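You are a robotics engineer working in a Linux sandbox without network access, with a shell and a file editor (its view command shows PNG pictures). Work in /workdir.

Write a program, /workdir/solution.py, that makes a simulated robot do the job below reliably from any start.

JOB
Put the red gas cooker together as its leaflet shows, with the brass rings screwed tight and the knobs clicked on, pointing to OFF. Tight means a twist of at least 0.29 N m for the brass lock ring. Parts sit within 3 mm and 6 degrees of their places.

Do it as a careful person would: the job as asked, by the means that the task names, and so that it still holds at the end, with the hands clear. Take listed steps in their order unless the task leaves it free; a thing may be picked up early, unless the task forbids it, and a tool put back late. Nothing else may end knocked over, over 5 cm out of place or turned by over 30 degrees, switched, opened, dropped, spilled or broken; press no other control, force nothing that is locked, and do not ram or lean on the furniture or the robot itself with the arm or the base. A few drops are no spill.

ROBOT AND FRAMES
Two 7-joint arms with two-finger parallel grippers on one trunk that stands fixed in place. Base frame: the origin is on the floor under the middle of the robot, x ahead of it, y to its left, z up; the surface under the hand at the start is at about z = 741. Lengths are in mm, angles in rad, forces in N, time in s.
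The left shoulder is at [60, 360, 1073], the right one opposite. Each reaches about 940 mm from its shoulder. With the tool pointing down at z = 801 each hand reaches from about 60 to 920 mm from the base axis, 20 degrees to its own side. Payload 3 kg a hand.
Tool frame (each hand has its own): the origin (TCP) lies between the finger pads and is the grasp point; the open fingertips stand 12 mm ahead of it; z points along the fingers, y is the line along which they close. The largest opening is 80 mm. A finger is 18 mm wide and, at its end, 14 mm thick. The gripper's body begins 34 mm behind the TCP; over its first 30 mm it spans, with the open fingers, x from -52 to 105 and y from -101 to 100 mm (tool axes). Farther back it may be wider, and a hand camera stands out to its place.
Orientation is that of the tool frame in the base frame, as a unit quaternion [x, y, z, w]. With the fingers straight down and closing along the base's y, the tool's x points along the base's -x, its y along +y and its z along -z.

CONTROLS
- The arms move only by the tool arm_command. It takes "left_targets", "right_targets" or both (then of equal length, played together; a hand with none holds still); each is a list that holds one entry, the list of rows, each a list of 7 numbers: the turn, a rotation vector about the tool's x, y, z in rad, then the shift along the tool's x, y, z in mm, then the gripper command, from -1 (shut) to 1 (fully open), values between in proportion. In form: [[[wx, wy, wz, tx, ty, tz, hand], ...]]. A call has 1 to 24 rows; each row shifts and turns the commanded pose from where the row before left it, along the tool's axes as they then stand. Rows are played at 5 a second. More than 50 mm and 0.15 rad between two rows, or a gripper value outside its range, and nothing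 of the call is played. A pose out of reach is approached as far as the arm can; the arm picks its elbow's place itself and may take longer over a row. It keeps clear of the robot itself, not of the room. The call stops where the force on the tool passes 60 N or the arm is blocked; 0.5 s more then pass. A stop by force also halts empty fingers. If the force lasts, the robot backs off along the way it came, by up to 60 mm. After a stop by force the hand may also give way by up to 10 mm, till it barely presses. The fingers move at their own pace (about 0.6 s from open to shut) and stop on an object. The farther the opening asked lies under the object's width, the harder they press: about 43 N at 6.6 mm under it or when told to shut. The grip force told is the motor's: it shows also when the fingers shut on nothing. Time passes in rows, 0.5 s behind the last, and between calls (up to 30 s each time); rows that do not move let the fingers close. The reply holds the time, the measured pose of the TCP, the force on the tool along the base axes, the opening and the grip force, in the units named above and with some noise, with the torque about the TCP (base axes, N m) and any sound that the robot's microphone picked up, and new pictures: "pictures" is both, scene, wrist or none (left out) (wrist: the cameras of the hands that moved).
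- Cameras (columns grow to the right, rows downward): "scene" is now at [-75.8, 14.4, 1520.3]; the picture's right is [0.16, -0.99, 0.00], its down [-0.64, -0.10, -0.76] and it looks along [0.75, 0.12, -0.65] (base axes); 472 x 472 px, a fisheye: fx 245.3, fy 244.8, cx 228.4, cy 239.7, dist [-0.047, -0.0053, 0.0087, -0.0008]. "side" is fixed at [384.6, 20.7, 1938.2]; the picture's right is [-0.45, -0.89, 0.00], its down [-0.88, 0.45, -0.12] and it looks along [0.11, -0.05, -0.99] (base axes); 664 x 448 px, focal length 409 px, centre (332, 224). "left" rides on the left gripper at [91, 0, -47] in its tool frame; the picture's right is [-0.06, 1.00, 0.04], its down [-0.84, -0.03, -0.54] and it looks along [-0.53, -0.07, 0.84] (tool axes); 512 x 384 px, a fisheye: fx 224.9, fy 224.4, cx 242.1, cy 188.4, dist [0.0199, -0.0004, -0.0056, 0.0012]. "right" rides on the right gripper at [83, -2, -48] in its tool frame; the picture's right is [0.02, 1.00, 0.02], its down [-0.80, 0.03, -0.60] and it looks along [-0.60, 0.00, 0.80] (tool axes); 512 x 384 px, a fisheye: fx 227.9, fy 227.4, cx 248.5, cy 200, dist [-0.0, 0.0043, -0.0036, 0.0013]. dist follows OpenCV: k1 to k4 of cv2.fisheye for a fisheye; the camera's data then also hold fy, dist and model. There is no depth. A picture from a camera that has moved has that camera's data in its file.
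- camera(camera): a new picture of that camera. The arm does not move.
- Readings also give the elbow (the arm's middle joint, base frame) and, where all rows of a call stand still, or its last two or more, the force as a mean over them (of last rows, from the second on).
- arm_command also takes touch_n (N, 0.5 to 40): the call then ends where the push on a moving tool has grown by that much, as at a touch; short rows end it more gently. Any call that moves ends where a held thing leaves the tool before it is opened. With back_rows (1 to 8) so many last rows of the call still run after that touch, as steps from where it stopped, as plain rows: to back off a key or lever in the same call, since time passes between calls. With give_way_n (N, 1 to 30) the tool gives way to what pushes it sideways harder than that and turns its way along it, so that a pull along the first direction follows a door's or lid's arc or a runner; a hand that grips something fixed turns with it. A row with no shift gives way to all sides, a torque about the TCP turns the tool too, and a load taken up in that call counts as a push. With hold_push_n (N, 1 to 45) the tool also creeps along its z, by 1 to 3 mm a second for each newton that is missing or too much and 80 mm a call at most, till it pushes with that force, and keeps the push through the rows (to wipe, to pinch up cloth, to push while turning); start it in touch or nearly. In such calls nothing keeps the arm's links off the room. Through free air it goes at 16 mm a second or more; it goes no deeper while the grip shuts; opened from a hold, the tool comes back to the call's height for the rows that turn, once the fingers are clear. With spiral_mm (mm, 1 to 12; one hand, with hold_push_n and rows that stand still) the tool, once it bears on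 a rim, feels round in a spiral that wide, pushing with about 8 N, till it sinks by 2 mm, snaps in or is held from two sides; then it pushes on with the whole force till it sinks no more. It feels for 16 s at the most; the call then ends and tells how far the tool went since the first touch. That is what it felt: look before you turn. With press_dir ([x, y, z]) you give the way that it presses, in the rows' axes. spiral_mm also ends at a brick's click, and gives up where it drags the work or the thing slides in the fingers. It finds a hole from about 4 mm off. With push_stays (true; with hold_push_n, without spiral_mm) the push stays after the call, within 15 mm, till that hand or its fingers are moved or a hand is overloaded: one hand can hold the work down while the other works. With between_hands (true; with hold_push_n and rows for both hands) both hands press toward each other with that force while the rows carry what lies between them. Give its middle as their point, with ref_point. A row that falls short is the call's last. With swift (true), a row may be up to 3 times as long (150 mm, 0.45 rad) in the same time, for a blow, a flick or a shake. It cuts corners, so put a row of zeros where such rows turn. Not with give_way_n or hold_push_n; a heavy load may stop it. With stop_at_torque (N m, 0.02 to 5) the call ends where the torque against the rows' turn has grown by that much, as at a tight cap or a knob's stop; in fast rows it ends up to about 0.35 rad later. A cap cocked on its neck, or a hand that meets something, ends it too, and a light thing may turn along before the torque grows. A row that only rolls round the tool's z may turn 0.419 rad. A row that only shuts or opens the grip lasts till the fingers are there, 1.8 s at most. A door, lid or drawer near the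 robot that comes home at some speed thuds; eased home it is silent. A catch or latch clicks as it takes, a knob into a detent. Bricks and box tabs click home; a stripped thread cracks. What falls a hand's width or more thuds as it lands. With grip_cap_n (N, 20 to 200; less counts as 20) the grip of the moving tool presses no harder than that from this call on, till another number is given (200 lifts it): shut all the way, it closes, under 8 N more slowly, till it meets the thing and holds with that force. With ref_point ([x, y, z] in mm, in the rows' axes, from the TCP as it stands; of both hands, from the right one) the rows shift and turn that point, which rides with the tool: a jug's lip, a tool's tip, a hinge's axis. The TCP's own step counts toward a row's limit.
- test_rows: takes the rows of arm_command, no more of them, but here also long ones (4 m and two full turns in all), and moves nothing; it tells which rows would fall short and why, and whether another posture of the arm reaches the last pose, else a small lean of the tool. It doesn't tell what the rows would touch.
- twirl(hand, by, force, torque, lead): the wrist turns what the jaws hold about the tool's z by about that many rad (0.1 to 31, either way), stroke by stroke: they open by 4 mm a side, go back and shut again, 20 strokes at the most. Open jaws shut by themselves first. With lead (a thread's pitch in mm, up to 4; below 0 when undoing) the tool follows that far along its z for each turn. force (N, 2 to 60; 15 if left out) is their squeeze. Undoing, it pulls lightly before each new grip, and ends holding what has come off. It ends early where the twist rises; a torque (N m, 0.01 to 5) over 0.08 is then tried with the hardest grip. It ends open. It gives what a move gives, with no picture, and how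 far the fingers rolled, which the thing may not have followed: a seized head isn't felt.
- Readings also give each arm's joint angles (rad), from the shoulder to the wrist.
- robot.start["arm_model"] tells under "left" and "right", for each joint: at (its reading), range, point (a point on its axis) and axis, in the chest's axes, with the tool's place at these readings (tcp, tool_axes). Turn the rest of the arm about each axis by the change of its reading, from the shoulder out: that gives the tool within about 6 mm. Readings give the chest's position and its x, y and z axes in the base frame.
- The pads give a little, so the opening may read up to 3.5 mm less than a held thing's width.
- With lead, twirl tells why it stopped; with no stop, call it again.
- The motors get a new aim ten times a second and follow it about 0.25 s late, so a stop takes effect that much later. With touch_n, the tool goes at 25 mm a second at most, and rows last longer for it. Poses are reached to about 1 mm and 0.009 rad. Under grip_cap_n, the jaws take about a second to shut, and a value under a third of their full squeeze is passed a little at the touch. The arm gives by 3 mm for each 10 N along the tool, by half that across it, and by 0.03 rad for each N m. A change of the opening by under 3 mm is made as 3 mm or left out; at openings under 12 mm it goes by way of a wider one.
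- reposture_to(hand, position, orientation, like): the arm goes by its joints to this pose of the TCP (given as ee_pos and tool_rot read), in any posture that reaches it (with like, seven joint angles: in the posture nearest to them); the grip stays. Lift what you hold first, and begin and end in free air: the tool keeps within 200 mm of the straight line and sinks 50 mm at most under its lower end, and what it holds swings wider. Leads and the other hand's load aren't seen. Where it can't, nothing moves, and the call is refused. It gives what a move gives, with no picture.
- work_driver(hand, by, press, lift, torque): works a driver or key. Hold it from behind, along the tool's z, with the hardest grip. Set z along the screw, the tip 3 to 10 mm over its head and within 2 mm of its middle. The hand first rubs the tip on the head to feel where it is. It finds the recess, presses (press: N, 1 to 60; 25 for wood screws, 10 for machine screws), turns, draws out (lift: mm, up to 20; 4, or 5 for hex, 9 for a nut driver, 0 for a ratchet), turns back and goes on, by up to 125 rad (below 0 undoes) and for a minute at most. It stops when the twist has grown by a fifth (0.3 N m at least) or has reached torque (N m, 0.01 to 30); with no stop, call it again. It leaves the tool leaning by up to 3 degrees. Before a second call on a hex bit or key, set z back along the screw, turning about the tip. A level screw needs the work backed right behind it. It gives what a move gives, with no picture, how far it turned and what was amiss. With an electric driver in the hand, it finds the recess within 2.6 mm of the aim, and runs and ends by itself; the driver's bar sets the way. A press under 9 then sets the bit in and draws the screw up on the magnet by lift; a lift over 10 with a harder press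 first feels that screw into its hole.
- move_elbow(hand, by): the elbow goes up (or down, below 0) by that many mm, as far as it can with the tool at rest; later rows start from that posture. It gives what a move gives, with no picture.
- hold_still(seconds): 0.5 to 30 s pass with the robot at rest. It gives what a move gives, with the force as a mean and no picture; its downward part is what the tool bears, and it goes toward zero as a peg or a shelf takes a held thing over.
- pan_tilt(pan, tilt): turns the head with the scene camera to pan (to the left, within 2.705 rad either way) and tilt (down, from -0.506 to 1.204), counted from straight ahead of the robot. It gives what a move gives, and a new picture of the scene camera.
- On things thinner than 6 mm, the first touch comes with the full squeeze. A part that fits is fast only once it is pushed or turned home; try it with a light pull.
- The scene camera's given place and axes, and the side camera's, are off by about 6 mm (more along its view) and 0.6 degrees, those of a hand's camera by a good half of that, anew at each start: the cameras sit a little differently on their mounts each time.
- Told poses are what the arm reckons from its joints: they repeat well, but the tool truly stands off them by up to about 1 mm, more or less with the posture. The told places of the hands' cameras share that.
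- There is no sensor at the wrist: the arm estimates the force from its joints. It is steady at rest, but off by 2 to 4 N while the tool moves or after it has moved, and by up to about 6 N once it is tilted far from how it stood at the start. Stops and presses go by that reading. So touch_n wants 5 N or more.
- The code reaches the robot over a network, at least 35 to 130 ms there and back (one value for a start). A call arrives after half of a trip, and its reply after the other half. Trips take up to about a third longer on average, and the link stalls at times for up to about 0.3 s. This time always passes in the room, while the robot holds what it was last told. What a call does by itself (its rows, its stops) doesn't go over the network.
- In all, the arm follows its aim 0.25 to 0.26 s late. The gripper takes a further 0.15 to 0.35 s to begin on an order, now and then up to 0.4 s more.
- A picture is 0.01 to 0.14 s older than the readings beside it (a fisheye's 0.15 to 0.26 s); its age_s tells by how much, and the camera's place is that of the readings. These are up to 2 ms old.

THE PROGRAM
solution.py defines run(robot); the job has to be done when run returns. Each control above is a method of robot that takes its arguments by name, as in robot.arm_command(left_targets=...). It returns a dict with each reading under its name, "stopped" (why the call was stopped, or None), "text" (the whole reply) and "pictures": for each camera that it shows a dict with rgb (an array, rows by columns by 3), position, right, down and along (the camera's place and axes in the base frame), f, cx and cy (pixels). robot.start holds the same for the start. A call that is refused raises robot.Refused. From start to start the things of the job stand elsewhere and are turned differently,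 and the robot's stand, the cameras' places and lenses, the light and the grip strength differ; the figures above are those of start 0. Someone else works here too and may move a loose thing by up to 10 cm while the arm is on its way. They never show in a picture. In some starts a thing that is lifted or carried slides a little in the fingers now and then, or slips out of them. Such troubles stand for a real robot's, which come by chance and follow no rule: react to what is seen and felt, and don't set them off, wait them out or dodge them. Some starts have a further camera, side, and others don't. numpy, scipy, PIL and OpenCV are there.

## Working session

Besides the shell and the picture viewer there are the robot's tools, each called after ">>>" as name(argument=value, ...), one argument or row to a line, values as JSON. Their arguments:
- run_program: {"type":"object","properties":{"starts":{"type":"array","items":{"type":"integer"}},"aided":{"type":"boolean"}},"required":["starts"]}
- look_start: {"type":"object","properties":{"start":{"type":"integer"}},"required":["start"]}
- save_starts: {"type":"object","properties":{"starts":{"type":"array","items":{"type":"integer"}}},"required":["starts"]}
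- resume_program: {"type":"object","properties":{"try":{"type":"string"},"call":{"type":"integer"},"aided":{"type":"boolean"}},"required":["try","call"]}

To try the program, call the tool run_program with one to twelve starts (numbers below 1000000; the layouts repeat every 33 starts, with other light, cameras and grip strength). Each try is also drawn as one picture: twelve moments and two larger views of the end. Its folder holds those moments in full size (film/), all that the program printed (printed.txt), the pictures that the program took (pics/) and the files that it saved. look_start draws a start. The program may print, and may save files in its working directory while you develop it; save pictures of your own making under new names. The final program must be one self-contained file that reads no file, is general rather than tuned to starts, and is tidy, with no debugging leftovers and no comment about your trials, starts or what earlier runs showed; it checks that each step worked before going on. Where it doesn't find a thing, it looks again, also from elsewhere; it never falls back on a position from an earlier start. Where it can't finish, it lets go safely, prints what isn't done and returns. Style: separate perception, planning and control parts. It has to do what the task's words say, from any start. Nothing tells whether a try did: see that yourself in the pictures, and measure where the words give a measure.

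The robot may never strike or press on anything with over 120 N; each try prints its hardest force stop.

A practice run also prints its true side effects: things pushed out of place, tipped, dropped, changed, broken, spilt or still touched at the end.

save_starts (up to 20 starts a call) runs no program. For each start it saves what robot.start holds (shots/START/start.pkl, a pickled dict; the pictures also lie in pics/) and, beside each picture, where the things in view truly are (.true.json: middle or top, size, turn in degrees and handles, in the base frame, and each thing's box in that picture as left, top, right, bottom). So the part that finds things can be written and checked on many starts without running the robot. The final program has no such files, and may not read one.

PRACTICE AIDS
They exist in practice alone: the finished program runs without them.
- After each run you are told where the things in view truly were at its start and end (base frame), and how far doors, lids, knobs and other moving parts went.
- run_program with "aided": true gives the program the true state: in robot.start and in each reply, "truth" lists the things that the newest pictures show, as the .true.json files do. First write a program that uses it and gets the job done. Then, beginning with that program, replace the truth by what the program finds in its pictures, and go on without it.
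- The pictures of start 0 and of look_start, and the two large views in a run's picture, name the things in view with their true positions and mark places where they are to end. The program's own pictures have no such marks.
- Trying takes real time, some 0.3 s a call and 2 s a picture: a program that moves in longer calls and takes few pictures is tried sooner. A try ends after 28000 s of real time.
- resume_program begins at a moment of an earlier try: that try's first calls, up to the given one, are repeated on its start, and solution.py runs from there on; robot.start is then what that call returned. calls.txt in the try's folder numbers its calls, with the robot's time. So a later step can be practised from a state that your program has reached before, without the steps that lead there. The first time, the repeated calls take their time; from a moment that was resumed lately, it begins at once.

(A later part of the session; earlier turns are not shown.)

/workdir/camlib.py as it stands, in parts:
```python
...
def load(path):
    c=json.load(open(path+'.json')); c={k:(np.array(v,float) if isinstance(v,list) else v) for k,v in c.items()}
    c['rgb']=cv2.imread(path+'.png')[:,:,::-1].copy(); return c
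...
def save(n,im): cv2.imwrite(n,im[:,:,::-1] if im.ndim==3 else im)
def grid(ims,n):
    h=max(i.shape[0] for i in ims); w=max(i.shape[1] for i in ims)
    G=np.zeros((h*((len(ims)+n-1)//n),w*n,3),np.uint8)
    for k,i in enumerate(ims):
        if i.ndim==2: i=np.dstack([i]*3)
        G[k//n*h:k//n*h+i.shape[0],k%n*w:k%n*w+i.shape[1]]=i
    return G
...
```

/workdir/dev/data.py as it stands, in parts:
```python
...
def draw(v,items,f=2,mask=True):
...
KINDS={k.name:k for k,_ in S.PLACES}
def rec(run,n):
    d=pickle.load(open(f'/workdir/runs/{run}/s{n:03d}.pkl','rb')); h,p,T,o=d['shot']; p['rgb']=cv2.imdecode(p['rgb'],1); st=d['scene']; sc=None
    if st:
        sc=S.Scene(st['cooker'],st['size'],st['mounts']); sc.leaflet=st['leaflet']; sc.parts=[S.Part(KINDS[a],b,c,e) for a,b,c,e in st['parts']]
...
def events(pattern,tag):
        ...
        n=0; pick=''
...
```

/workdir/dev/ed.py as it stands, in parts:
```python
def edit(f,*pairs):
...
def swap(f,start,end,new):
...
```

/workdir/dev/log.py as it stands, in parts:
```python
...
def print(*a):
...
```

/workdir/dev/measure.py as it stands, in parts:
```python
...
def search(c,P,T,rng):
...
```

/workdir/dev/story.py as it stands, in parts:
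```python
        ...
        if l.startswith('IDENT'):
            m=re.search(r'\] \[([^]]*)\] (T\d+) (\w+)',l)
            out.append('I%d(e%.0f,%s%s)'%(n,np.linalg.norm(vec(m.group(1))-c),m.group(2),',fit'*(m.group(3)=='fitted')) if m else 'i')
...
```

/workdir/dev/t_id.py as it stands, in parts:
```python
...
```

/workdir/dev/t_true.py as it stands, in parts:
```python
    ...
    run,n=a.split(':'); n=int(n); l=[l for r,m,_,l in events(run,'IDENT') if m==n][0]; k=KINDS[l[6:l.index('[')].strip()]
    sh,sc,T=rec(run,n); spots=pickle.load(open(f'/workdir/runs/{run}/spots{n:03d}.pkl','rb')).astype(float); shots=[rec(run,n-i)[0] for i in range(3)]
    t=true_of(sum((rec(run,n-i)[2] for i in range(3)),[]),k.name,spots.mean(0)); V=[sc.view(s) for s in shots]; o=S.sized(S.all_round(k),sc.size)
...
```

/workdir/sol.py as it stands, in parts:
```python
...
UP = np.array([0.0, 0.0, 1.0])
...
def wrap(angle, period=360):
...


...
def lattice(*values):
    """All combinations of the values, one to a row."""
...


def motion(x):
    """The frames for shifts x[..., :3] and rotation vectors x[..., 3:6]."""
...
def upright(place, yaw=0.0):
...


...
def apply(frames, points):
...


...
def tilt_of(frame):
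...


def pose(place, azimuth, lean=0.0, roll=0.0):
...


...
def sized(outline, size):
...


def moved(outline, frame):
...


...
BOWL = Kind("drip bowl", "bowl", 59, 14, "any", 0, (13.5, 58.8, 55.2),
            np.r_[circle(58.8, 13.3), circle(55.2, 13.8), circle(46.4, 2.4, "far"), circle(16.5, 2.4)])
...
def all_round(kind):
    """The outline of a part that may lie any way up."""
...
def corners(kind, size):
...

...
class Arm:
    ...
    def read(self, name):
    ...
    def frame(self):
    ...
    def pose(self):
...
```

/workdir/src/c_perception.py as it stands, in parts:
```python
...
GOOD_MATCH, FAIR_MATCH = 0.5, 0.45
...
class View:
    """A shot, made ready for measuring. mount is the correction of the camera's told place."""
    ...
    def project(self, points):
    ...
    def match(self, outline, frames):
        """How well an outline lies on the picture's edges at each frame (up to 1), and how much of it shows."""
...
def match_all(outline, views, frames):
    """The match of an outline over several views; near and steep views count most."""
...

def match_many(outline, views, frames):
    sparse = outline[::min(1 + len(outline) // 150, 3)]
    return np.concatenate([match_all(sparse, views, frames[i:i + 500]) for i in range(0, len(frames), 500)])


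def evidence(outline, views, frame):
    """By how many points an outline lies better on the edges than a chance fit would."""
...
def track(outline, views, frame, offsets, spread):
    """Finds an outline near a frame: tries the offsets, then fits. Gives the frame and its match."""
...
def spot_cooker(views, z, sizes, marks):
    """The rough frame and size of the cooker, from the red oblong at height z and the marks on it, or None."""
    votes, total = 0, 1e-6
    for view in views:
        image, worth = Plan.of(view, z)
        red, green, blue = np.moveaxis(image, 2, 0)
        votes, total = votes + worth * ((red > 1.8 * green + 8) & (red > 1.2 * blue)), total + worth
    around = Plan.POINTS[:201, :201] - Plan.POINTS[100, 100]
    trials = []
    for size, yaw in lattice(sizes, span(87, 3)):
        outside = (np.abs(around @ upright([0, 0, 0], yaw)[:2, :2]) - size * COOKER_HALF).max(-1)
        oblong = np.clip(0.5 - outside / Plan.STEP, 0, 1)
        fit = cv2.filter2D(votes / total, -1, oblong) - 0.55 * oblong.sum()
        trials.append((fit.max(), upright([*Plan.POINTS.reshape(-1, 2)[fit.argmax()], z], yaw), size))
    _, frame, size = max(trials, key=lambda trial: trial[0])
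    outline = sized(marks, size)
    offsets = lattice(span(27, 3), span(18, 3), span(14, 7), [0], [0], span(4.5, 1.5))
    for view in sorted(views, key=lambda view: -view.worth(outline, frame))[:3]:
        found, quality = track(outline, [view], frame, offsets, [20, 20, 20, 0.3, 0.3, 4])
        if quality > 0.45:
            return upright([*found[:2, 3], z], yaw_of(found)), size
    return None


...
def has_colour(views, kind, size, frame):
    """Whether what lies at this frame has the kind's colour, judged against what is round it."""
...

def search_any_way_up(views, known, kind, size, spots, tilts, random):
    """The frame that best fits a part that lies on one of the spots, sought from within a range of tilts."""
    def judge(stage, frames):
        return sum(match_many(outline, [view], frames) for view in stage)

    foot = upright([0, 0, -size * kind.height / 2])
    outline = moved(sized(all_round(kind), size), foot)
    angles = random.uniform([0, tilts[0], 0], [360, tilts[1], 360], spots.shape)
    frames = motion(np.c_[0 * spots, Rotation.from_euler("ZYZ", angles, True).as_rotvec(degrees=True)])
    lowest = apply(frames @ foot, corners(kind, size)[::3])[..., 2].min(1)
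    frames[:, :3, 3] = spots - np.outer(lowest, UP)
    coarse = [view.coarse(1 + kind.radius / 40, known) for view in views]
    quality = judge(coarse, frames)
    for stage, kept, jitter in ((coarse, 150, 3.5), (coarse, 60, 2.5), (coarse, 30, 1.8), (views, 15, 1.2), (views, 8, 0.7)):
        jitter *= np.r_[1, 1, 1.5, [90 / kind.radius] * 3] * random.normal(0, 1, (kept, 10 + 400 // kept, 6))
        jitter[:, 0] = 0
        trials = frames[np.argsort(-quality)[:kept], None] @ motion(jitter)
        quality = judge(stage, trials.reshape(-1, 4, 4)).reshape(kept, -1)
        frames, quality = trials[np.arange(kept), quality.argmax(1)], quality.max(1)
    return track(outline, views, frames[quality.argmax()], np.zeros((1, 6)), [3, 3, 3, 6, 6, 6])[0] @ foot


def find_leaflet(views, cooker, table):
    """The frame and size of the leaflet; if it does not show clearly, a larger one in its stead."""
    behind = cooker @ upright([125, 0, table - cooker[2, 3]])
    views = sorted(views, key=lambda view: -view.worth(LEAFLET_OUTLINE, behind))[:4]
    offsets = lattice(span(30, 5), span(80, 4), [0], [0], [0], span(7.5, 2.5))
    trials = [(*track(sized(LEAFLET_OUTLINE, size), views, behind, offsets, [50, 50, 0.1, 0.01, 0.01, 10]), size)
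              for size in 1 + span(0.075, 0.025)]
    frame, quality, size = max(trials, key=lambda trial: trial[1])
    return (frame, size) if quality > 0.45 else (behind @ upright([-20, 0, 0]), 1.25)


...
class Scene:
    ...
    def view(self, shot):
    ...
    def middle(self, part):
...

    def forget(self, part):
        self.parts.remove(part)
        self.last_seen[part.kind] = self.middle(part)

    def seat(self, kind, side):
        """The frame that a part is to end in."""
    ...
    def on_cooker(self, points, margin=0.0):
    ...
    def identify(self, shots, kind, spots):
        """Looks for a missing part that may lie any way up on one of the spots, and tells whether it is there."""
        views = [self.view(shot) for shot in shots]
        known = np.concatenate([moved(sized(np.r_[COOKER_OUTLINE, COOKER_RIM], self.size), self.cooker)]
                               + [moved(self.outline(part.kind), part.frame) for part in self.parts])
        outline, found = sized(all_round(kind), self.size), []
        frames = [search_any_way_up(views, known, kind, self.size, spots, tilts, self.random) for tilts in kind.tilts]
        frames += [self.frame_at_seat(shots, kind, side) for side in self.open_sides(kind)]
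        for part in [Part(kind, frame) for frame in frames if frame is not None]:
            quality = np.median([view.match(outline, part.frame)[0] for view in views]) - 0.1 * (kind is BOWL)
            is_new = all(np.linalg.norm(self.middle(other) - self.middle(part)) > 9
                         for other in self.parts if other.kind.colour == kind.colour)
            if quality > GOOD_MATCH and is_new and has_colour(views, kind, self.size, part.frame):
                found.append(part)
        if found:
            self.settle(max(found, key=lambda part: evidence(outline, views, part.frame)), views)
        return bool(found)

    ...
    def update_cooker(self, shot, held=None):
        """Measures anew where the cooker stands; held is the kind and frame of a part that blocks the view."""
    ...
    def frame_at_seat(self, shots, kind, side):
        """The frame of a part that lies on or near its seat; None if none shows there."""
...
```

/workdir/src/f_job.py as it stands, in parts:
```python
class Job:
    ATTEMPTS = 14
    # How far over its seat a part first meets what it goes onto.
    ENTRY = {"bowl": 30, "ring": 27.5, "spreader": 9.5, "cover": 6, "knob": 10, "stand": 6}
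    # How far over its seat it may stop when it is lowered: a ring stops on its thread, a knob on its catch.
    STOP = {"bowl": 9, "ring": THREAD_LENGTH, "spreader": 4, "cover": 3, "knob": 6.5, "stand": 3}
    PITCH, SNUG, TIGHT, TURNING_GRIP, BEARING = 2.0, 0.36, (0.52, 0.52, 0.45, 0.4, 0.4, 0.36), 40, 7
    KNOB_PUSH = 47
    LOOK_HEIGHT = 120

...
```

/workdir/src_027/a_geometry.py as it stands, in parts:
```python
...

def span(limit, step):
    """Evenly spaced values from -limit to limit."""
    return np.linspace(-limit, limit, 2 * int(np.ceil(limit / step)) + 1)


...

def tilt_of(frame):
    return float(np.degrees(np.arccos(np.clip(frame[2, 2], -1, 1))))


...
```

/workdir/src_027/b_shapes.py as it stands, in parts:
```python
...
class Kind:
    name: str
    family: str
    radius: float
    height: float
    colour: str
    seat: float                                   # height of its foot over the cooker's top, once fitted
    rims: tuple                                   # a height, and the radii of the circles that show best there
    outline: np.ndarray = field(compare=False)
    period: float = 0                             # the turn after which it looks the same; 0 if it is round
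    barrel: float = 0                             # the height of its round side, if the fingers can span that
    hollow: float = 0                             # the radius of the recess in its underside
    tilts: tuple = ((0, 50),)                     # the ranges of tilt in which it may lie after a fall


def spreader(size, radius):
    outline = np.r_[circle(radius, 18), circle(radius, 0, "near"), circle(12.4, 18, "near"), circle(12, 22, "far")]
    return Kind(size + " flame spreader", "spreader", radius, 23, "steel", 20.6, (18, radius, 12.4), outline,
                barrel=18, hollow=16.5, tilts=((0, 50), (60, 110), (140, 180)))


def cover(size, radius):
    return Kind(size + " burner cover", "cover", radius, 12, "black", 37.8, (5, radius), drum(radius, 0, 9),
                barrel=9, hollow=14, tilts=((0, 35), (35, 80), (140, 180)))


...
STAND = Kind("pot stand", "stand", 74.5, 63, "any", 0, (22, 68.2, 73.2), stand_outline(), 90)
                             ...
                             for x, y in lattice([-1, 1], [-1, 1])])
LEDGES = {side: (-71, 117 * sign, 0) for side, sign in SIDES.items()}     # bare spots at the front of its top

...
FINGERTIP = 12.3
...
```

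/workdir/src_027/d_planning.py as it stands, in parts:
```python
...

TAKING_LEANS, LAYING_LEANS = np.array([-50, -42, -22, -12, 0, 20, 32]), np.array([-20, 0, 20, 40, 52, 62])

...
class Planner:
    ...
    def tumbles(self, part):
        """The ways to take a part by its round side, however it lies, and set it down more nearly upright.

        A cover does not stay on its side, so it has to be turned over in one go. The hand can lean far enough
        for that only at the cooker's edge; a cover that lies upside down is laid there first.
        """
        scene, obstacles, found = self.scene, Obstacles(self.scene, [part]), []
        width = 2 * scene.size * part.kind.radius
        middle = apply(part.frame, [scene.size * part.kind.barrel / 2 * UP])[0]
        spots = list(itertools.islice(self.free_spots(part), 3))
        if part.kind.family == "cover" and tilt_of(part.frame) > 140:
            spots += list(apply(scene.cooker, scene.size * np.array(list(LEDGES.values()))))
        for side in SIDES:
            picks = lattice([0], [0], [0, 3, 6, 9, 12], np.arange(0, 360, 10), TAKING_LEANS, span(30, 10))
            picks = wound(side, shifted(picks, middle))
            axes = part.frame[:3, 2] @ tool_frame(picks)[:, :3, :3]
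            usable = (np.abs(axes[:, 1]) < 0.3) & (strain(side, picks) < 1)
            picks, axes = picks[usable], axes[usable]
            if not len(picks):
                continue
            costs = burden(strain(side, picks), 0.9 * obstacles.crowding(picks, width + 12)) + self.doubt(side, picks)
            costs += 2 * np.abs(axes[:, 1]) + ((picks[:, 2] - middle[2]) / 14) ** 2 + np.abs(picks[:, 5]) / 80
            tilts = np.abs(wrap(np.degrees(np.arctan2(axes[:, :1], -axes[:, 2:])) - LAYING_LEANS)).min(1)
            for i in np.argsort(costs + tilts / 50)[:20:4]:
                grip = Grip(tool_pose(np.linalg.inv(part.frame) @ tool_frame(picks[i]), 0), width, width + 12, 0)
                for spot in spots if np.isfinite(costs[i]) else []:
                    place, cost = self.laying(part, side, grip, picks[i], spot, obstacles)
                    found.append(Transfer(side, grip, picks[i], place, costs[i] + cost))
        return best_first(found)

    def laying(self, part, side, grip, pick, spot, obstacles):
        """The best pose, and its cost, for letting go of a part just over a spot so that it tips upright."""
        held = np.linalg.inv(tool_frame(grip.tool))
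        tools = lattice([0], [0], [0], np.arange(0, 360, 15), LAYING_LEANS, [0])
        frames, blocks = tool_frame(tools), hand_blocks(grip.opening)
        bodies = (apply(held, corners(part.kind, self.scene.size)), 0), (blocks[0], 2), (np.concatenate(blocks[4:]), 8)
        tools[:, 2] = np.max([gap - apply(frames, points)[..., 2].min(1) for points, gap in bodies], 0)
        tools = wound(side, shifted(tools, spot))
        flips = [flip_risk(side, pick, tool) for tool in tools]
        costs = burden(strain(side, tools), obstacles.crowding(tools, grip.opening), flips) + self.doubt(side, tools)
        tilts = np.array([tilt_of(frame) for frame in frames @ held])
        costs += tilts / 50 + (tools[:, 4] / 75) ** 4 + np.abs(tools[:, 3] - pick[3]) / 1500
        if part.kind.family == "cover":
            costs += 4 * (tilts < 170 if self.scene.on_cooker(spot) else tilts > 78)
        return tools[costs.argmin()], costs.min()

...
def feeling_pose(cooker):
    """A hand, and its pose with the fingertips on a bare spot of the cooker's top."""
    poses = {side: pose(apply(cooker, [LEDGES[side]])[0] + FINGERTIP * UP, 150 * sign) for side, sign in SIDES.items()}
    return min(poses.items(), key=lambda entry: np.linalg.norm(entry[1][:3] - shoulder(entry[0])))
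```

View /tmp/f.png

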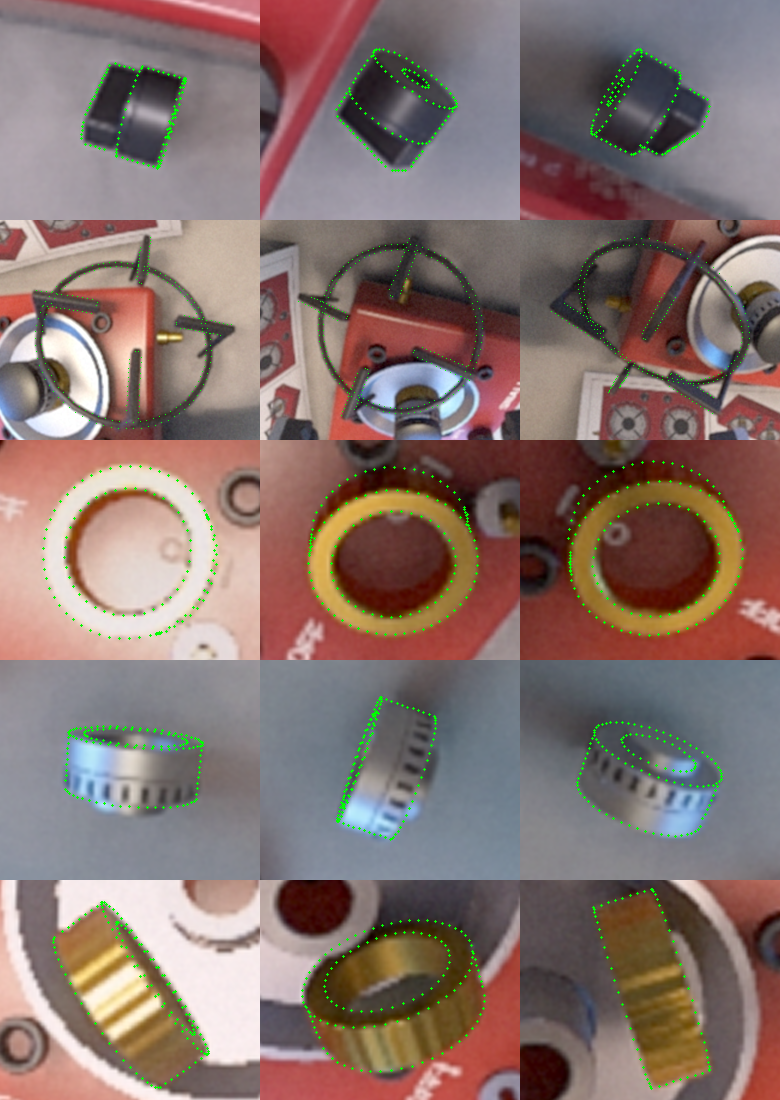

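```bash
cd /workdir && cat > /tmp/e.py <<'EOF'
import sys; sys.path.insert(0,'dev')
from ed import *
swap('c_perception.py','def search_any_way_up','def find_leaflet','''def search_any_way_up(views, known, kind, size, spots, tilts, random):
    """The frame that best fits a part that lies on one of the spots, sought from within a range of tilts."""
    def lowest(frames):
        return apply(frames @ foot, corners(kind, size)[::3])[..., 2].min(1)

    def judge(stage, frames):
        low = lowest(frames)
        astray = np.abs(low - low.clip(spots[:, 2].min() - 1.5, spots[:, 2].max() + 1.5))
        return np.mean([match_many(outline, [view], frames) for view in stage], 0) - 0.015 * astray

    foot = upright([0, 0, -size * kind.height / 2])
    outline = moved(sized(all_round(kind), size), foot)
    angles = random.uniform([0, tilts[0] - 8, 0], [360, tilts[1] + 8, 360], spots.shape)
    frames = motion(np.c_[0 * spots, Rotation.from_euler("ZYZ", angles, True).as_rotvec(degrees=True)])
    frames[:, :3, 3] = spots - np.outer(lowest(frames), UP)
    coarse = [view.coarse(1 + kind.radius / 40, known) for view in views]
    quality = judge(coarse, frames)
    for kept, step in ((400, 3.5), (250, 3), (150, 2.4), (80, 1.8), (40, 1.4), (20, 1), (8, 0.6)):
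        jitter = step * np.r_[1, 1, 1.5, [90 / kind.radius] * 3] * random.normal(0, 1, (kept, 10 + 400 // kept, 6))
        jitter[:, 0] = 0
        trials = frames[np.argsort(-quality)[:kept], None] @ motion(jitter)
        quality = judge(coarse if step > 1.5 else views, trials.reshape(-1, 4, 4)).reshape(kept, -1)
        frames, quality = trials[np.arange(kept), quality.argmax(1)], quality.max(1)
    return track(outline, views, frames[quality.argmax()], np.zeros((1, 6)), [3, 3, 3, 6, 6, 6])[0] @ foot


''')
edit('c_perception.py',
("""            quality = np.median([view.match(outline, part.frame)[0] for view in views]) - 0.1 * (kind is BOWL)
""","""            quality = np.median([np.prod(view.match(outline, part.frame)) for view in views]) - 0.1 * (kind is BOWL)
"""))
EOF
python /tmp/e.py; python dev/build.py; cd dev; time (python t_id.py '028_*' 0 > /tmp/a0.txt &  python t_id.py '028_*' 1 > /tmp/a1.txt; wait); cat /tmp/a0.txt /tmp/a1.txt | cut -c1-150 | tail -50
```

```text
.--
66 119 lock ring true 180 got False e99 ....
69 66 lock ring true None got 21 e99 .
69 133 small flame spreader true 90 got False e99 
69 139 small flame spreader true None got 13 e99 -..
70 59 lock ring true 90 got False e99 .-...
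70 271 pot stand true 36 got False e99 --.............
85 184 pot stand true 180 got 0 e16 ..
86 162 knob true 90 got 129 e5 
86 186 knob true 90 got 128 e6 ....
66 87 lock ring true 180 got False e99 -
66 107 lock ring true None got 33 e99 .....
69 130 small flame spreader true 90 got False e99 --
69 157 small flame spreader true 90 got False e99 ..-....
70 259 pot stand true 36 got False e99 -.-...............
86 150 knob true 90 got 128 e4 
86 174 knob true 90 got 129 e5 .
87 60 lock ring true None got 0 e99 ..
real	4m9.877s
user	8m7.117s
sys	0m3.768s
```

```bash
cd /workdir/dev && cat > t_band.py <<'EOF'
from data import *
old=S.search_any_way_up
def sp(views,known,kind,size,spots,tilts,r):
    F=old(views,known,kind,size,spots,tilts,r); o=S.sized(S.all_round(kind),size)
    print('   ',tilts,'T%.0f'%S.tilt_of(F),S.apply(F,[size*kind.height/2*S.UP])[0].round(),'q',[round(float(v.match(o,F)[0]),2) for v in views],'coarse',[round(float(v.coarse(1+kind.radius/40,known).match(o,F)[0]),2) for v in views],'ev %.0f'%S.evidence(o,views,F),'low %.1f'%(S.apply(F,S.corners(kind,size))[:,2].min()-sc.table),S.has_colour(views,kind,size,F)); return F
S.search_any_way_up=sp
for a in sys.argv[1:]:
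    run,n=a.split(':'); n=int(n); l=[l for r,m,_,l in events(run,'IDENT') if m==n][0]; k=KINDS[l[6:l.index('[')].strip()]
    sh,sc,T=rec(run,n); spots=pickle.load(open(f'/workdir/runs/{run}/spots{n:03d}.pkl','rb')).astype(float); shots=[rec(run,n-i)[0] for i in range(3)]
    print(a,l.split('TRUE')[1].strip()); ok=sc.identify(shots,k,spots); print('  ->',ok)
EOF
python t_band.py 028_start86:150 028_start66:119 028_start66:87 028_start70:259 028_start70:271 028_start70:59 028_start69:139
```

```text
028_start86:150 [('[653.0 -5.0 761.0]', 90), ('[703.0 -7.0 816.0]', 0)]
    (0, 40) T26 [654.  -5. 763.] q [0.46, 0.67, 0.42] coarse [0.47, 0.66, 0.45] ev 5 low -1.4 True
    (75, 105) T126 [653.  -3. 757.] q [0.52, 0.63, 0.45] coarse [0.56, 0.63, 0.46] ev 11 low -4.7 True
    (115, 145) T128 [653.  -3. 757.] q [0.54, 0.64, 0.43] coarse [0.57, 0.65, 0.45] ev 12 low -4.0 True
    (165, 180) T128 [652.  -3. 758.] q [0.52, 0.64, 0.41] coarse [0.56, 0.65, 0.44] ev 9 low -3.1 True
  -> True
028_start66:119 [('[774.0 40.0 803.0]', 0), ('[691.0 -45.0 800.0]', 180)]
    (0, 45) T0 [691. -45. 799.] q [0.8, 0.85, 0.84] coarse [0.66, 0.74, 0.74] ev 126 low 52.0 False
    (45, 90) T1 [691. -45. 799.] q [0.81, 0.87, 0.84] coarse [0.67, 0.78, 0.74] ev 130 low 51.9 False
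  -> False
028_start66:87 [('[774.0 40.0 803.0]', 0), ('[691.0 -45.0 800.0]', 180)]
    (0, 45) T0 [691. -44. 799.] q [0.81, 0.86, 0.85] coarse [0.68, 0.78, 0.74] ev 128 low 51.7 False
    (45, 90) T1 [691. -45. 799.] q [0.79, 0.88, 0.83] coarse [0.66, 0.79, 0.73] ev 130 low 51.9 False
  -> False
028_start70:259 [('[802.0 26.0 831.0]', 0), ('[796.0 -225.0 800.0]', 36)]
    (0, 50) T43 [831. -45. 899.] q [0.02, 0.82, 0.71] coarse [0.02, 0.8, 0.25] ev 6 low 86.6 True
  -> False
028_start70:271 [('[802.0 26.0 831.0]', 0), ('[796.0 -225.0 800.0]', 36)]
    (0, 50) T66 [ 807. -203.  921.] q [0.15, 0.66, 0.35] coarse [0.04, -0.02, 0.31] ev -35 low 98.6 True
  -> False
028_start70:59 [('[443.0 -52.0 752.0]', 0), ('[670.0 56.0 767.0]', 90)]
    (0, 45) T55 [673.  56. 768.] q [0.38, 0.48, 0.41] coarse [0.27, 0.4, 0.38] ev -31 low 0.8 False
    (45, 90) T91 [670.  56. 768.] q [0.57, 0.59, 0.68] coarse [0.49, 0.46, 0.55] ev 45 low 0.7 False
  -> False
028_start69:139 [('[519.0 -21.0 755.0]', 90)]
    (0, 50) T67 [774.  -5. 807.] q [0.59, 0.46, 0.24] coarse [0.35, 0.28, -0.01] ev -27 low 49.1 True
    (60, 110) T100 [721. -53. 812.] q [0.52, 0.29, 0.61] coarse [0.14, 0.18, 0.0] ev -11 low 56.0 True
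    (140, 180) T103 [707. -48. 797.] q [0.33, 0.38, 0.17] coarse [0.06, 0.13, -0.0] ev -73 low 40.3 False
  -> True
```

```bash
cd /workdir && cat > /tmp/e.py <<'EOF'
import sys; sys.path.insert(0,'dev')
from ed import *
edit('c_perception.py',
("""        astray = np.abs(low - low.clip(spots[:, 2].min() - 1.5, spots[:, 2].max() + 1.5))
        return np.mean([match_many(outline, [view], frames) for view in stage], 0) - 0.015 * astray
""","""        astray = outside(lowest(frames), spots[:, 2].min(), spots[:, 2].max()) + outside(tilt_of(frames), *tilts) / 2
        return np.mean([match_many(outline, view, frames, match_whole) for view in stage], 0) - 0.01 * astray
"""),
("""        low = lowest(frames)
""",""),
("""def match_many(outline, views, frames):
    sparse = outline[::min(1 + len(outline) // 150, 3)]
    return np.concatenate([match_all(sparse, views, frames[i:i + 500]) for i in range(0, len(frames), 500)])
""",'''def match_whole(outline, view, frames):
    """The match of an outline in one view, where what does not show counts as a miss."""
    return np.prod(view.match(outline, frames), 0)


def match_many(outline, views, frames, measure=match_all):
    sparse = outline[::min(1 + len(outline) // 150, 3)]
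    return np.concatenate([measure(sparse, views, frames[i:i + 500]) for i in range(0, len(frames), 500)])
'''),
("""np.median([np.prod(view.match(outline, part.frame)) for view in views])""","""np.median([match_whole(outline, view, part.frame) for view in views])"""),
("""            if quality > GOOD_MATCH and is_new and has_colour(views, kind, self.size, part.frame):
""","""            coloured = any(has_colour([view], kind, self.size, part.frame) for view in views)
            if quality > GOOD_MATCH and is_new and coloured:
"""))
edit('a_geometry.py',
("""def tilt_of(frame):
    return float(np.degrees(np.arccos(np.clip(frame[2, 2], -1, 1))))
""","""def tilt_of(frames):
    return np.degrees(np.arccos(np.clip(frames[..., 2, 2], -1, 1)))
"""),
("""def span(limit, step):""",'''def outside(values, low, high):
    """How far values lie outside a range."""
    return np.abs(values - np.clip(values, low, high))


def span(limit, step):'''))
edit('d_planning.py',("np.array([tilt_of(frame) for frame in frames @ held])","tilt_of(frames @ held)"))
s=open('src/c_perception.py').read(); s=s.replace("outside = (np.abs(around","beyond = (np.abs(around").replace("0.5 - outside / Plan","0.5 - beyond / Plan"); open('src/c_perception.py','w').write(s)
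EOF
python /tmp/e.py; python dev/build.py; cd dev; time (python t_id.py '02[68]_*' 0 > /tmp/a0.txt &  python t_id.py '02[68]_*' 1 > /tmp/a1.txt; wait); cat /tmp/a0.txt /tmp/a1.txt | cut -c1-150 | tail -50
```

```text
..
66 54 drip bowl true None got 70 e99 -.....-.-...-.---..
71 263 large burner cover true None got 12 e99 .--...-...--.-.-----....----..--.....
69 130 small flame spreader true 90 got False e99 -
69 151 small flame spreader true None got 0 e99 ...-....
70 259 pot stand true 36 got False e99 -.-........
84 152 small burner cover true 0 got 17 e1 .........
87 60 lock ring true None got 0 e99 ...-.....
68 184 knob true 0 got 8 e1 -.
68 214 knob true None got 178 e99 .......-
71 137 large flame spreader true None got 57 e99 
71 205 large burner cover true None got 178 e99 ..
71 280 large burner cover true None got 178 e99 .--...
72 206 pot stand true None got 30 e99 -...
73 64 lock ring true None got 0 e99 ...---.-....
74 174 knob true None got 0 e99 ---.--.....
69 66 lock ring true None got 20 e99 .
69 133 small flame spreader true 90 got False e99 
69 139 small flame spreader true None got 13 e99 -....-...
70 271 pot stand true 36 got False e99 --.............
85 184 pot stand true 180 got 0 e16 ......
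87 147 small burner cover true 120 got 60 e3 
real	9m9.944s
user	17m51.373s
sys	0m5.571s
```

```bash
cd /workdir/dev && python t_band.py 028_start69:151 026_start68:214 026_start71:205 028_start84:152 028_start70:259 026_start71:137| cut -c1-150; python - <<'EOF'
from data import *
for r,n in (('028_start69',151),('026_start68',214),('026_start71',205)):
    sh,sc,T=rec(r,n); print(r,[(p.kind.name[:1]+p.kind.family,tuple(sc.middle(p).round().astype(int).tolist())) for p in sc.parts if p.kind.barrel])
EOF
```

```text
028_start69:151 [('[519.0 -21.0 755.0]', 90)]
    (0, 50) T6 [778.  54. 787.] q [0.26, 0.25, 0.2] coarse [0.03, 0.08, 0.04] ev -85 low 39.6 True
    (60, 110) T73 [695.  -2. 807.] q [0.15, 0.3, 0.28] coarse [0.19, 0.22, 0.14] ev -76 low 49.9 True
    (140, 180) T173 [781.  51. 789.] q [0.18, 0.3, 0.22] coarse [0.09, 0.19, 0.03] ev -102 low 41.8 True
  -> True
026_start68:214 [('[709.0 -44.0 812.0]', 0), ('[690.0 121.0 809.0]', 0)]
    (0, 40) T44 [711. -29. 817.] q [0.28, 0.48, 0.3] coarse [0.05, 0.09, 0.13] ev -43 low 56.5 True
    (75, 105) T82 [709. -37. 813.] q [0.42, 0.4, 0.25] coarse [0.1, 0.13, 0.1] ev -50 low 55.8 True
    (115, 145) T118 [705.  25. 802.] q [0.32, 0.24, 0.25] coarse [0.21, 0.08, 0.12] ev -76 low 41.7 False
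    (165, 180) T178 [709. -44. 801.] q [0.64, 0.53, 0.49] coarse [0.15, 0.19, 0.07] ev 18 low 46.7 True
  -> True
026_start71:205 [('[572.0 -145.0 752.0]', 180)]
    (0, 35) T1 [ 572. -145.  754.] q [0.8, 0.92, 0.81] coarse [0.59, 0.75, 0.48] ev 106 low 1.4 True
    (35, 80) T20 [ 572. -145.  754.] q [0.86, 0.82, 0.75] coarse [0.72, 0.75, 0.39] ev 92 low -7.9 True
    (140, 180) T178 [ 572. -144.  750.] q [0.82, 0.84, 0.83] coarse [0.59, 0.67, 0.48] ev 134 low -2.0 True
  -> True
028_start84:152 [('[748.0 -154.0 812.0]', 0)]
    (0, 35) T5 [ 748. -154.  812.] q [0.96, 0.84, 0.87] coarse [0.92, 0.64, 0.73] ev 87 low 55.8 True
    (35, 80) T17 [ 748. -154.  811.] q [0.97, 0.83, 0.85] coarse [0.91, 0.62, 0.72] ev 88 low 51.1 True
    (140, 180) T173 [ 748. -154.  808.] q [0.88, 0.7, 0.68] coarse [0.8, 0.53, 0.57] ev 80 low 52.9 True
  -> True
028_start70:259 [('[802.0 26.0 831.0]', 0), ('[796.0 -225.0 800.0]', 36)]
    (0, 50) T38 [ 794. -227.  809.] q [0.51, 0.28, 0.42] coarse [0.32, 0.21, 0.28] ev -80 low 1.1 True
  -> False
026_start71:137 [('[599.0 -267.0 776.0]', 90)]
    (0, 50) T57 [804.  -2. 782.] q [0.12, 0.62, 0.71] coarse [0.07, 0.13, 0.54] ev -6 low 4.7 True
    (60, 110) T70 [829.  -5. 773.] q [0.58, 0.18, 0.5] coarse [0.27, 0.1, 0.14] ev -38 low -4.9 True
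    (140, 180) T160 [774. -87. 826.] q [0.41, 0.37, 0.27] coarse [0.13, 0.07, 0.06] ev -67 low 63.4 True
  -> True
028_start69 [('lcover', (540, 75, 741)), ('scover', (415, 117, 741)), ('lring', (798, 27, 798)), ('lspreader', (775, 199, 819)), ('kknob', (481, 244, 748)), ('kknob', (574, 192, 748)), ('lring', (775, 198, 798))]
026_start68 [('lcover', (803, 85, 840)), ('lring', (803, -94, 806)), ('sspreader', (803, -94, 828)), ('kknob', (709, -44, 812)), ('lring', (803, 86, 806)), ('lspreader', (803, 86, 828)), ('scover', (804, -95, 841))]
026_start71 [('scover', (562, -11, 752)), ('lring', (763, -286, 814)), ('sspreader', (764, -285, 837)), ('kknob', (615, -33, 760)), ('kknob', (556, -271, 760)), ('lring', (783, -97, 815))]
```

```bash
cd /workdir && cat > /tmp/e.py <<'EOF'
import sys; sys.path.insert(0,'dev')
from ed import *
edit('c_perception.py',
("""            is_new = all(np.linalg.norm(self.middle(other) - self.middle(part)) > 9
                         for other in self.parts if other.kind.colour == kind.colour)
""","""            is_new = all(np.linalg.norm(self.waist(other) - self.waist(part)) > 9
                         for other in self.parts if abs(other.kind.radius - kind.radius) < 10)
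"""),
("""    def forget(self, part):""",'''    def waist(self, part):
        """The middle of a part's round side."""
        return apply(part.frame, [self.size * part.kind.barrel / 2 * UP])[0]

    def forget(self, part):'''),
("""    return track(outline, views, frames[quality.argmax()], np.zeros((1, 6)), [3, 3, 3, 6, 6, 6])[0] @ foot
""","""    frame = frames[quality.argmax()]
    if kind is STAND:
        shifts = span(4, 2)
        frames = frame @ motion(lattice(shifts, shifts, span(10, 2.5), [0], [0], span(kind.period / 2, 2.5)))
        frame = frames[judge(views, frames).argmax()]
    return track(outline, views, frame, np.zeros((1, 6)), [3, 3, 3, 6, 6, 6])[0] @ foot
"""))
edit('b_shapes.py',
("tilts=((0, 35), (35, 80), (140, 180)))","tilts=((0, 35), (35, 80), (100, 180)), tipping=69)"),
("tilts=((0, 50), (60, 110), (140, 180)))","tilts=((0, 50), (60, 110), (130, 180)), tipping=97)"),
("""may lie after a fall
""","""may lie after a fall
    tipping: float = 180                          # let go at a larger tilt than this, it may fall on its head
"""),
("LEDGES = {side: (-71, 117 * sign, 0)","LEDGES = {side: (-82, 117 * sign, 0)"))
edit('d_planning.py',
("        middle = apply(part.frame, [scene.size * part.kind.barrel / 2 * UP])[0]\n","        middle = scene.waist(part)\n"),
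("""        if part.kind.family == "cover":
            costs += 4 * (tilts < 170 if self.scene.on_cooker(spot) else tilts > 78)
""","""        costs += 4 * (tilts < 170) + 0.6 if self.scene.on_cooker(spot) else (tilts - part.kind.tipping).clip(0) / 8
"""),
("pose(apply(cooker, [LEDGES[side]])[0] + FINGERTIP * UP, 150 * sign)","pose(apply(cooker, [np.add(LEDGES[side], [11, 0, FINGERTIP])])[0], 150 * sign)"))
edit('f_job.py',("ATTEMPTS = 14","ATTEMPTS = 24"))
EOF
python /tmp/e.py; python dev/build.py; cd dev; python t_band.py 028_start69:151 026_start68:214 028_start70:259 028_start70:271 028_start70:256 028_start87:147| cut -c1-150 | grep -v "^    (\(75\|115\|60\)"; cat t_tumble.py
```

```text
028_start69:151 [('[519.0 -21.0 755.0]', 90)]
    (0, 50) T6 [778.  54. 787.] q [0.26, 0.25, 0.2] coarse [0.03, 0.08, 0.04] ev -85 low 39.6 True
    (130, 180) T124 [708.  -3. 796.] q [0.37, 0.76, 0.13] coarse [0.33, 0.5, 0.1] ev -31 low 40.7 True
  -> True
026_start68:214 [('[709.0 -44.0 812.0]', 0), ('[690.0 121.0 809.0]', 0)]
    (0, 40) T44 [711. -29. 817.] q [0.28, 0.48, 0.3] coarse [0.05, 0.09, 0.13] ev -43 low 56.5 True
    (165, 180) T178 [709. -44. 801.] q [0.64, 0.53, 0.49] coarse [0.15, 0.19, 0.07] ev 18 low 46.7 True
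  -> False
028_start70:259 [('[802.0 26.0 831.0]', 0), ('[796.0 -225.0 800.0]', 36)]
    (0, 50) T39 [ 794. -228.  805.] q [0.47, 0.43, 0.43] coarse [0.29, 0.29, 0.3] ev -48 low 2.1 True
  -> False
028_start70:271 [('[802.0 26.0 831.0]', 0), ('[796.0 -225.0 800.0]', 36)]
    (0, 50) T9 [ 780. -151.  832.] q [0.19, 0.36, 0.33] coarse [0.05, 0.13, 0.17] ev -171 low 46.2 True
  -> False
028_start70:256 [('[802.0 26.0 831.0]', 0), ('[796.0 -225.0 800.0]', 36)]
    (0, 50) T35 [ 797. -225.  799.] q [0.66, 0.65, 0.62] coarse [0.43, 0.32, 0.31] ev 118 low -2.0 True
  -> True
028_start87:147 [('[670.0 -127.0 764.0]', 120)]
    (0, 35) T45 [ 672. -127.  762.] q [0.81, 0.55, 0.58] coarse [0.7, 0.43, 0.47] ev 36 low -2.4 True
    (35, 80) T60 [ 668. -127.  766.] q [0.84, 0.66, 0.66] coarse [0.67, 0.46, 0.49] ev 54 low -0.8 True
    (100, 180) T119 [ 670. -128.  764.] q [0.8, 0.64, 0.67] coarse [0.67, 0.46, 0.49] ev 71 low -1.4 True
  -> True
from t_plan import *
for s in range(int(sys.argv[1]),33,6):
    sc=scene_of(s); P=S.Planner(sc)
    for p in sc.parts:
        if p.kind.family in ('bowl','ring','spreader'): p.side=sc.open_sides(p.kind)[0]; p.state='fitted'; p.frame=sc.seat(p.kind,p.side)
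    p=sc.loose(S.COVERS[['left','right'][s%2]])[0]; over=S.motion([0,0,12*sc.size,180,0,0]); p.frame=p.frame@over; print(s,sc.cooker[:2,3].round(),end=' ')
    for i in range(2):
        t0=time.time(); t=P.tumbles(p)[0]; F=S.tool_frame(t.place)@np.linalg.inv(S.tool_frame(t.grip.tool))
        print('|',t.side[0],t.pick[2:].round(),t.place.round(),round(t.cost,1),'T%.0f'%S.tilt_of(F),round(time.time()-t0),end=' ')
        p.frame=S.upright([*F[:2,3],sc.cooker[2,3]])@over
    print()
```

```bash
cd /workdir/dev && python - <<'EOF'
from data import *
run,n='028_start69',151
sh,sc,T=rec(run,n); shots=[rec(run,n-i)[0] for i in range(3)]; k=KINDS['small flame spreader']; V=[sc.view(s) for s in shots]
F=sc.frame_at_seat(shots,k,'right'); print((np.linalg.inv(sc.seat(k,'right'))@F)[:3,3],S.tilt_of(F),[v.match(S.sized(S.all_round(k),sc.size),F) for v in V],[S.has_colour([v],k,sc.size,F) for v in V],S.match_all(sc.outline(k),V,F))
EOF
grep -h "SEAT" ../runs/02[78]_*/log.txt | grep spreader | awk '{print $6,$7}' | sed 's/\] .*//; s/.*, //; s/[][]//g' | sort -n | head -12 | tr '\n' ' '; (python t_tumble.py 0 & python t_tumble.py 1; wait)
```

```text
[-2.18870687  0.80669406 -0.17330978] 2.6746204515051595 [(np.float64(0.6688042085123762), np.float64(1.0)), (np.float64(0.5122920528897219), np.float64(1.0)), (np.float64(0.22004805510231), np.float64(1.0))] [False, False, True] 0.47687050302547174
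0.0 0.17 0.18 0.19 0.2 0.34 0.37 0.37 0.39 0.4 0.4 0.4 1 [ 746. -146.] | r [ 753. -180.  -12.    0.] [ 673.  -32.  809. -180.  -20.    0.] 4.2 T172 14 | l [809. 170. -42.   0.] [460.  40. 773. 150.  62.   0.] 3.7 T76 11 
7 [ 826. -199.] | r [ 755. -180.  -12.    0.] [ 733. -306.  814. -180.  -20.    0.] 4.2 T172 12 | r [ 811. -210.  -42.    0.] [ 460.  -40.  775. -150.   62.    0.] 3.5 T76 6 
13 [760. -44.] | r [ 759. -200.  -12.    0.] [ 668. -146.  816. -180.  -20.    0.] 4.3 T172 15 | l [813. 160. -42.   0.] [460.  40. 779. 150.  62.   0.] 3.4 T76 10 
19 [807. 130.] | l [748.  80. -12.   0.] [719. 234. 805. 165. -20.   0.] 4.3 T172 10 | r [ 802. -150.  -50.    0.] [ 420.    0.  768. -150.   62.    0.] 2.9 T68 9 
25 [ 812. -139.] | r [763. -10. -12.   0.] [ 724. -240.  819. -165.  -20.    0.] 4.3 T172 9 | l [816. 150. -50.   0.] [440. -60. 783. 165.  62.   0.] 3.2 T68 9 
31 [761.  29.] | l [758. 180. -12.   0.] [678. 143. 817. 180. -20.   0.] 4.2 T172 13 | l [813. 160. -12.   0.] [678. 143. 817. 165. -20.   0.] 4.2 T172 12 
0 [743. -40.] | l [754.  80. -12.   0.] [686.  81. 810. 150. -20.   0.] 4.3 T172 14 | r [ 806. -180.  -50.    0.] [ 460.  -40.  774. -150.   62.    0.] 2.9 T68 13 
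6 [742.  38.] | l [745. 180. -12.   0.] [638. 149. 808. 180. -20.   0.] 4.3 T172 13 | r [ 805. -170.  -42.    0.] [ 400.    0.  765. -120.   62.    0.] 3.7 T76 11 
12 [783. -43.] | r [763. -10. -12.   0.] [ 690. -150.  822. -165.  -20.    0.] 4.3 T172 12 | l [819. 170. -50.   0.] [460. -60. 783. 180.  62.   0.] 2.9 T68 9 
18 [833. -69.] | l [761. 140. -12.   0.] [760.  63. 823. 150. -20.   0.] 4.2 T172 10 | r [ 820. -180.  -50.    0.] [ 460.   40.  780. -165.   62.    0.] 2.8 T68 10 
24 [ 822. -117.] | r [ 760. -120.  -12.    0.] [ 753. -238.  817. -150.  -20.    0.] 4.2 T172 11 | r [ 814. -160.  -22.    0.] [ 753. -238.  817. -165.  -20.    0.] 4.4 T178 7 
30 [762.  14.] | l [746. 190. -12.   0.] [673. 135. 808. 180. -20.   0.] 4.4 T172 14 | r [ 805. -170.  -50.    0.] [ 460.  -40.  765. -150.   62.    0.] 2.5 T68 9 
```

```bash
cd /workdir/dev && python - <<'EOF'
from data import *
import re, collections
Q=collections.defaultdict(list)
for f in sorted(glob.glob('/workdir/runs/02[78]_*/log.txt')):
    L=open(f).read().splitlines()
    for i,l in enumerate(L):
        if l.startswith('  SEAT') and L[i-1].startswith('  COOKER'):
            a=[np.array(x.replace(',',' ').split(),float) for x in re.findall(r'\[([^]]*)\]',l)]
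            if len(a)>1: Q[l[7:l.index('[')].split()[-2]].append((a[0].max(),np.hypot(*a[1][:2]),abs(a[1][2]),np.hypot(*a[1][3:5]),abs(S.wrap(a[1][5],90))))
        if l.startswith('IDENT'):
            m=re.search(r'\] \[([^]]*)\] T(\d+) (\w+)',l)
            if m:
                c=np.array(m.group(1).split(),float); T=[np.array(x.split(),float) for x in re.findall(r"\('\[([^]]*)\]",l)]
                e=min([np.linalg.norm(c-t) for t in T]+[99]); ev=max([float(re.search(r'ev (\S+)',x).group(1)) for x in L[i-6:i] if 'band' in x])
                if ev<15 or e>5: print(f.split('/')[-2][-2:],l[6:22],'e%.0f'%e,'ev',ev,m.group(3),end=' | ')
print()
for k,v in Q.items(): v=np.array(v); print(k,len(v),'q',np.sort(v[:,0])[:4],'max xy,z,tilt,yaw',np.sort(v[:,1:],0)[-2:].round(1).T.tolist())
EOF
```

```text
66 lock ring [744.5 e18 ev -4.0 loose | 66 small flame spre e0 ev 11.0 loose | 69 small flame spre e99 ev -42.0 loose | 69 small flame spre e99 ev -11.0 loose | 69 small flame spre e1 ev 12.0 loose | 70 pot stand [792.4 e98 ev -84.0 loose | 70 pot stand [795.6 e87 ev -14.0 loose | 70 pot stand [798.9 e89 ev 10.0 loose | 70 pot stand [785.7 e83 ev -36.0 loose | 70 pot stand [889.0 e77 ev -13.0 loose | 85 pot stand [575.5 e16 ev 46.0 loose | 86 knob [654.6 -2.8 e6 ev 13.0 loose | 86 knob [652.4 -7.2 e4 ev 9.0 loose | 86 knob [651.2 -6.9 e7 ev 20.0 loose | 86 knob [651.7 -7.4 e6 ev 17.0 loose | 86 knob [652.1 -7.2 e7 ev 16.0 loose | 86 knob [651.3 -7.1 e7 ev 29.0 loose | 86 knob [651.9 -7.2 e7 ev 16.0 loose | 86 knob [652.3 -6.8 e6 ev 10.0 loose | 86 knob [651.6 -6.6 e8 ev 20.0 loose | 86 knob [651.6 -6.9 e7 ev 15.0 loose | 86 knob [651.3 -7.5 e6 ev 13.0 loose | 
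bowl 44 q [0.74 0.82 0.83 0.84] max xy,z,tilt,yaw [[1.1, 1.4], [1.0, 1.1], [1.0, 1.7], [0.0, 0.0]]
ring 44 q [0.41 0.52 0.53 0.54] max xy,z,tilt,yaw [[0.8, 0.9], [1.4, 1.5], [2.4, 2.5], [0.0, 0.0]]
spreader 40 q [0.56 0.57 0.65 0.67] max xy,z,tilt,yaw [[1.6, 1.7], [2.1, 2.4], [2.2, 2.5], [0.0, 0.0]]
cover 37 q [0.71 0.76 0.77 0.78] max xy,z,tilt,yaw [[1.6, 1.7], [0.8, 1.5], [1.9, 2.1], [0.0, 0.0]]
knob 35 q [0.78 0.8  0.8  0.8 ] max xy,z,tilt,yaw [[0.6, 0.9], [1.4, 1.5], [2.1, 2.3], [1.3, 2.3]]
stand 32 q [0.61 0.63 0.63 0.64] max xy,z,tilt,yaw [[1.3, 1.6], [1.4, 1.8], [0.9, 0.9], [0.8, 0.9]]
```

```bash
cd /workdir && python - <<'EOF'
import sys; sys.path.insert(0,'dev')
from ed import *
edit('c_perception.py',("np.median([match_whole(","np.mean([match_whole("))
edit('d_planning.py',("np.array([-50, -42, -22, -12, 0, 20, 32]), np.array([-20, 0, 20, 40, 52, 62])","np.array([-50, -46, -42, -22, -12, 0, 20, 32]), np.array([-20, 0, 20, 40, 52, 62, 68])"),
("costs += tilts / 50 + (tools[:, 4] / 75) ** 4","costs += tilts / 50 + (tools[:, 4] / 75) ** 4"))
EOF
python dev/build.py; cd dev; cat > t_seat.py <<'EOF'
from data import *
import re
E=sorted((max(map(float,re.findall(r'\[([^]]*)\]',l)[0].split(','))),run,n,l.split('[')[0].split()[-1]) for run,n,p,l in events(sys.argv[1],'SEAT lock') if 'False' not in l and abs(np.array(re.findall(r'\[([^]]*)\]',l)[2].split(),float)).max()<3)
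ims=[]
for q,run,n,side in E[:3]:
    sh,sc,T=rec(run,n); shots=[rec(run,n-1)[0],sh]; sc.update_cooker(sh); F=sc.frame_at_seat(shots,S.RING,side); o=sc.outline(S.RING); print(q,run,n,[np.round(sc.view(s).match(o,F),2) for s in shots])
    for s in shots:
        v=sc.view(s); f=3; u=(f*v.project([F[:3,3]])[0]).astype(int)
        ims.append(cv2.copyMakeBorder(draw(v,[(o,F)],f,False),160,160,170,170,0)[u[1]:u[1]+320,u[0]:u[0]+340])
save('/tmp/f.png',grid(ims[::2]+ims[1::2],3))
EOF
python t_seat.py '02[78]_*'
```

```text
0.41 028_start67 27 [array([0.63, 1.  ]), array([0.18, 1.  ])]
0.52 028_start85 72 [array([0.58, 1.  ]), array([0.45, 1.  ])]
0.53 028_start66 130 [array([0.66, 1.  ]), array([0.38, 1.  ])]
```

View /tmp/f.png

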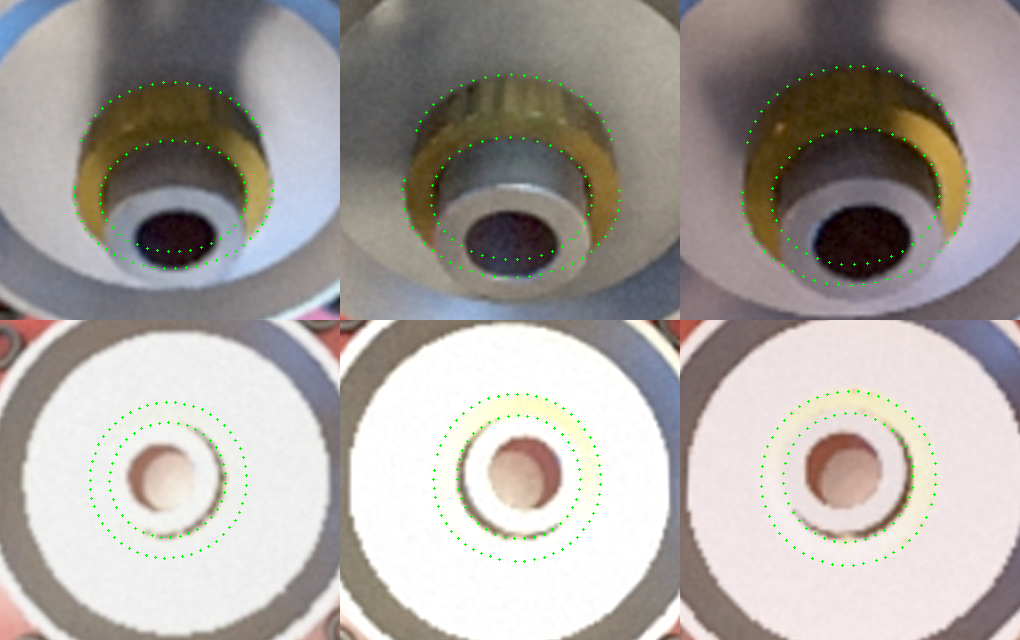

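```bash
cd /workdir/dev && python - <<'EOF'
from data import *
ims=[]
for run,n in (('028_start67',27),('028_start85',72),('028_start66',130),('028_start66',119),('027_start81',9),('027_start76',2)):
    sh,sc,T=rec(run,n); v=S.View(sh); im=v.image
    peak=np.percentile(im,99.9,axis=(0,1)); g=cv2.erode((im.min(2)>205).astype(np.uint8),np.ones((5,5)))
    flat=cv2.morphologyEx(im,cv2.MORPH_GRADIENT,np.ones((5,5))).max(2)<10
    print(run,n,peak.round(),g.mean().round(3),(g&flat).mean().round(3))
    o=np.asarray(sh.picture['rgb']).copy(); o[(g>0)&flat]=(0,160,255); ims.append(cv2.resize(o,None,fx=.75,fy=.75))
save('/tmp/f.png',grid(ims,3))
EOF
```

```text
028_start67 27 [248. 241. 237.] 0.077 0.07
028_start85 72 [255. 255. 255.] 0.043 0.031
028_start66 130 [243. 231. 228.] 0.031 0.028
028_start66 119 [235. 219. 217.] 0.0 0.0
027_start81 9 [250. 245. 243.] 0.002 0.001
027_start76 2 [169. 198. 232.] 0.0 0.0
```

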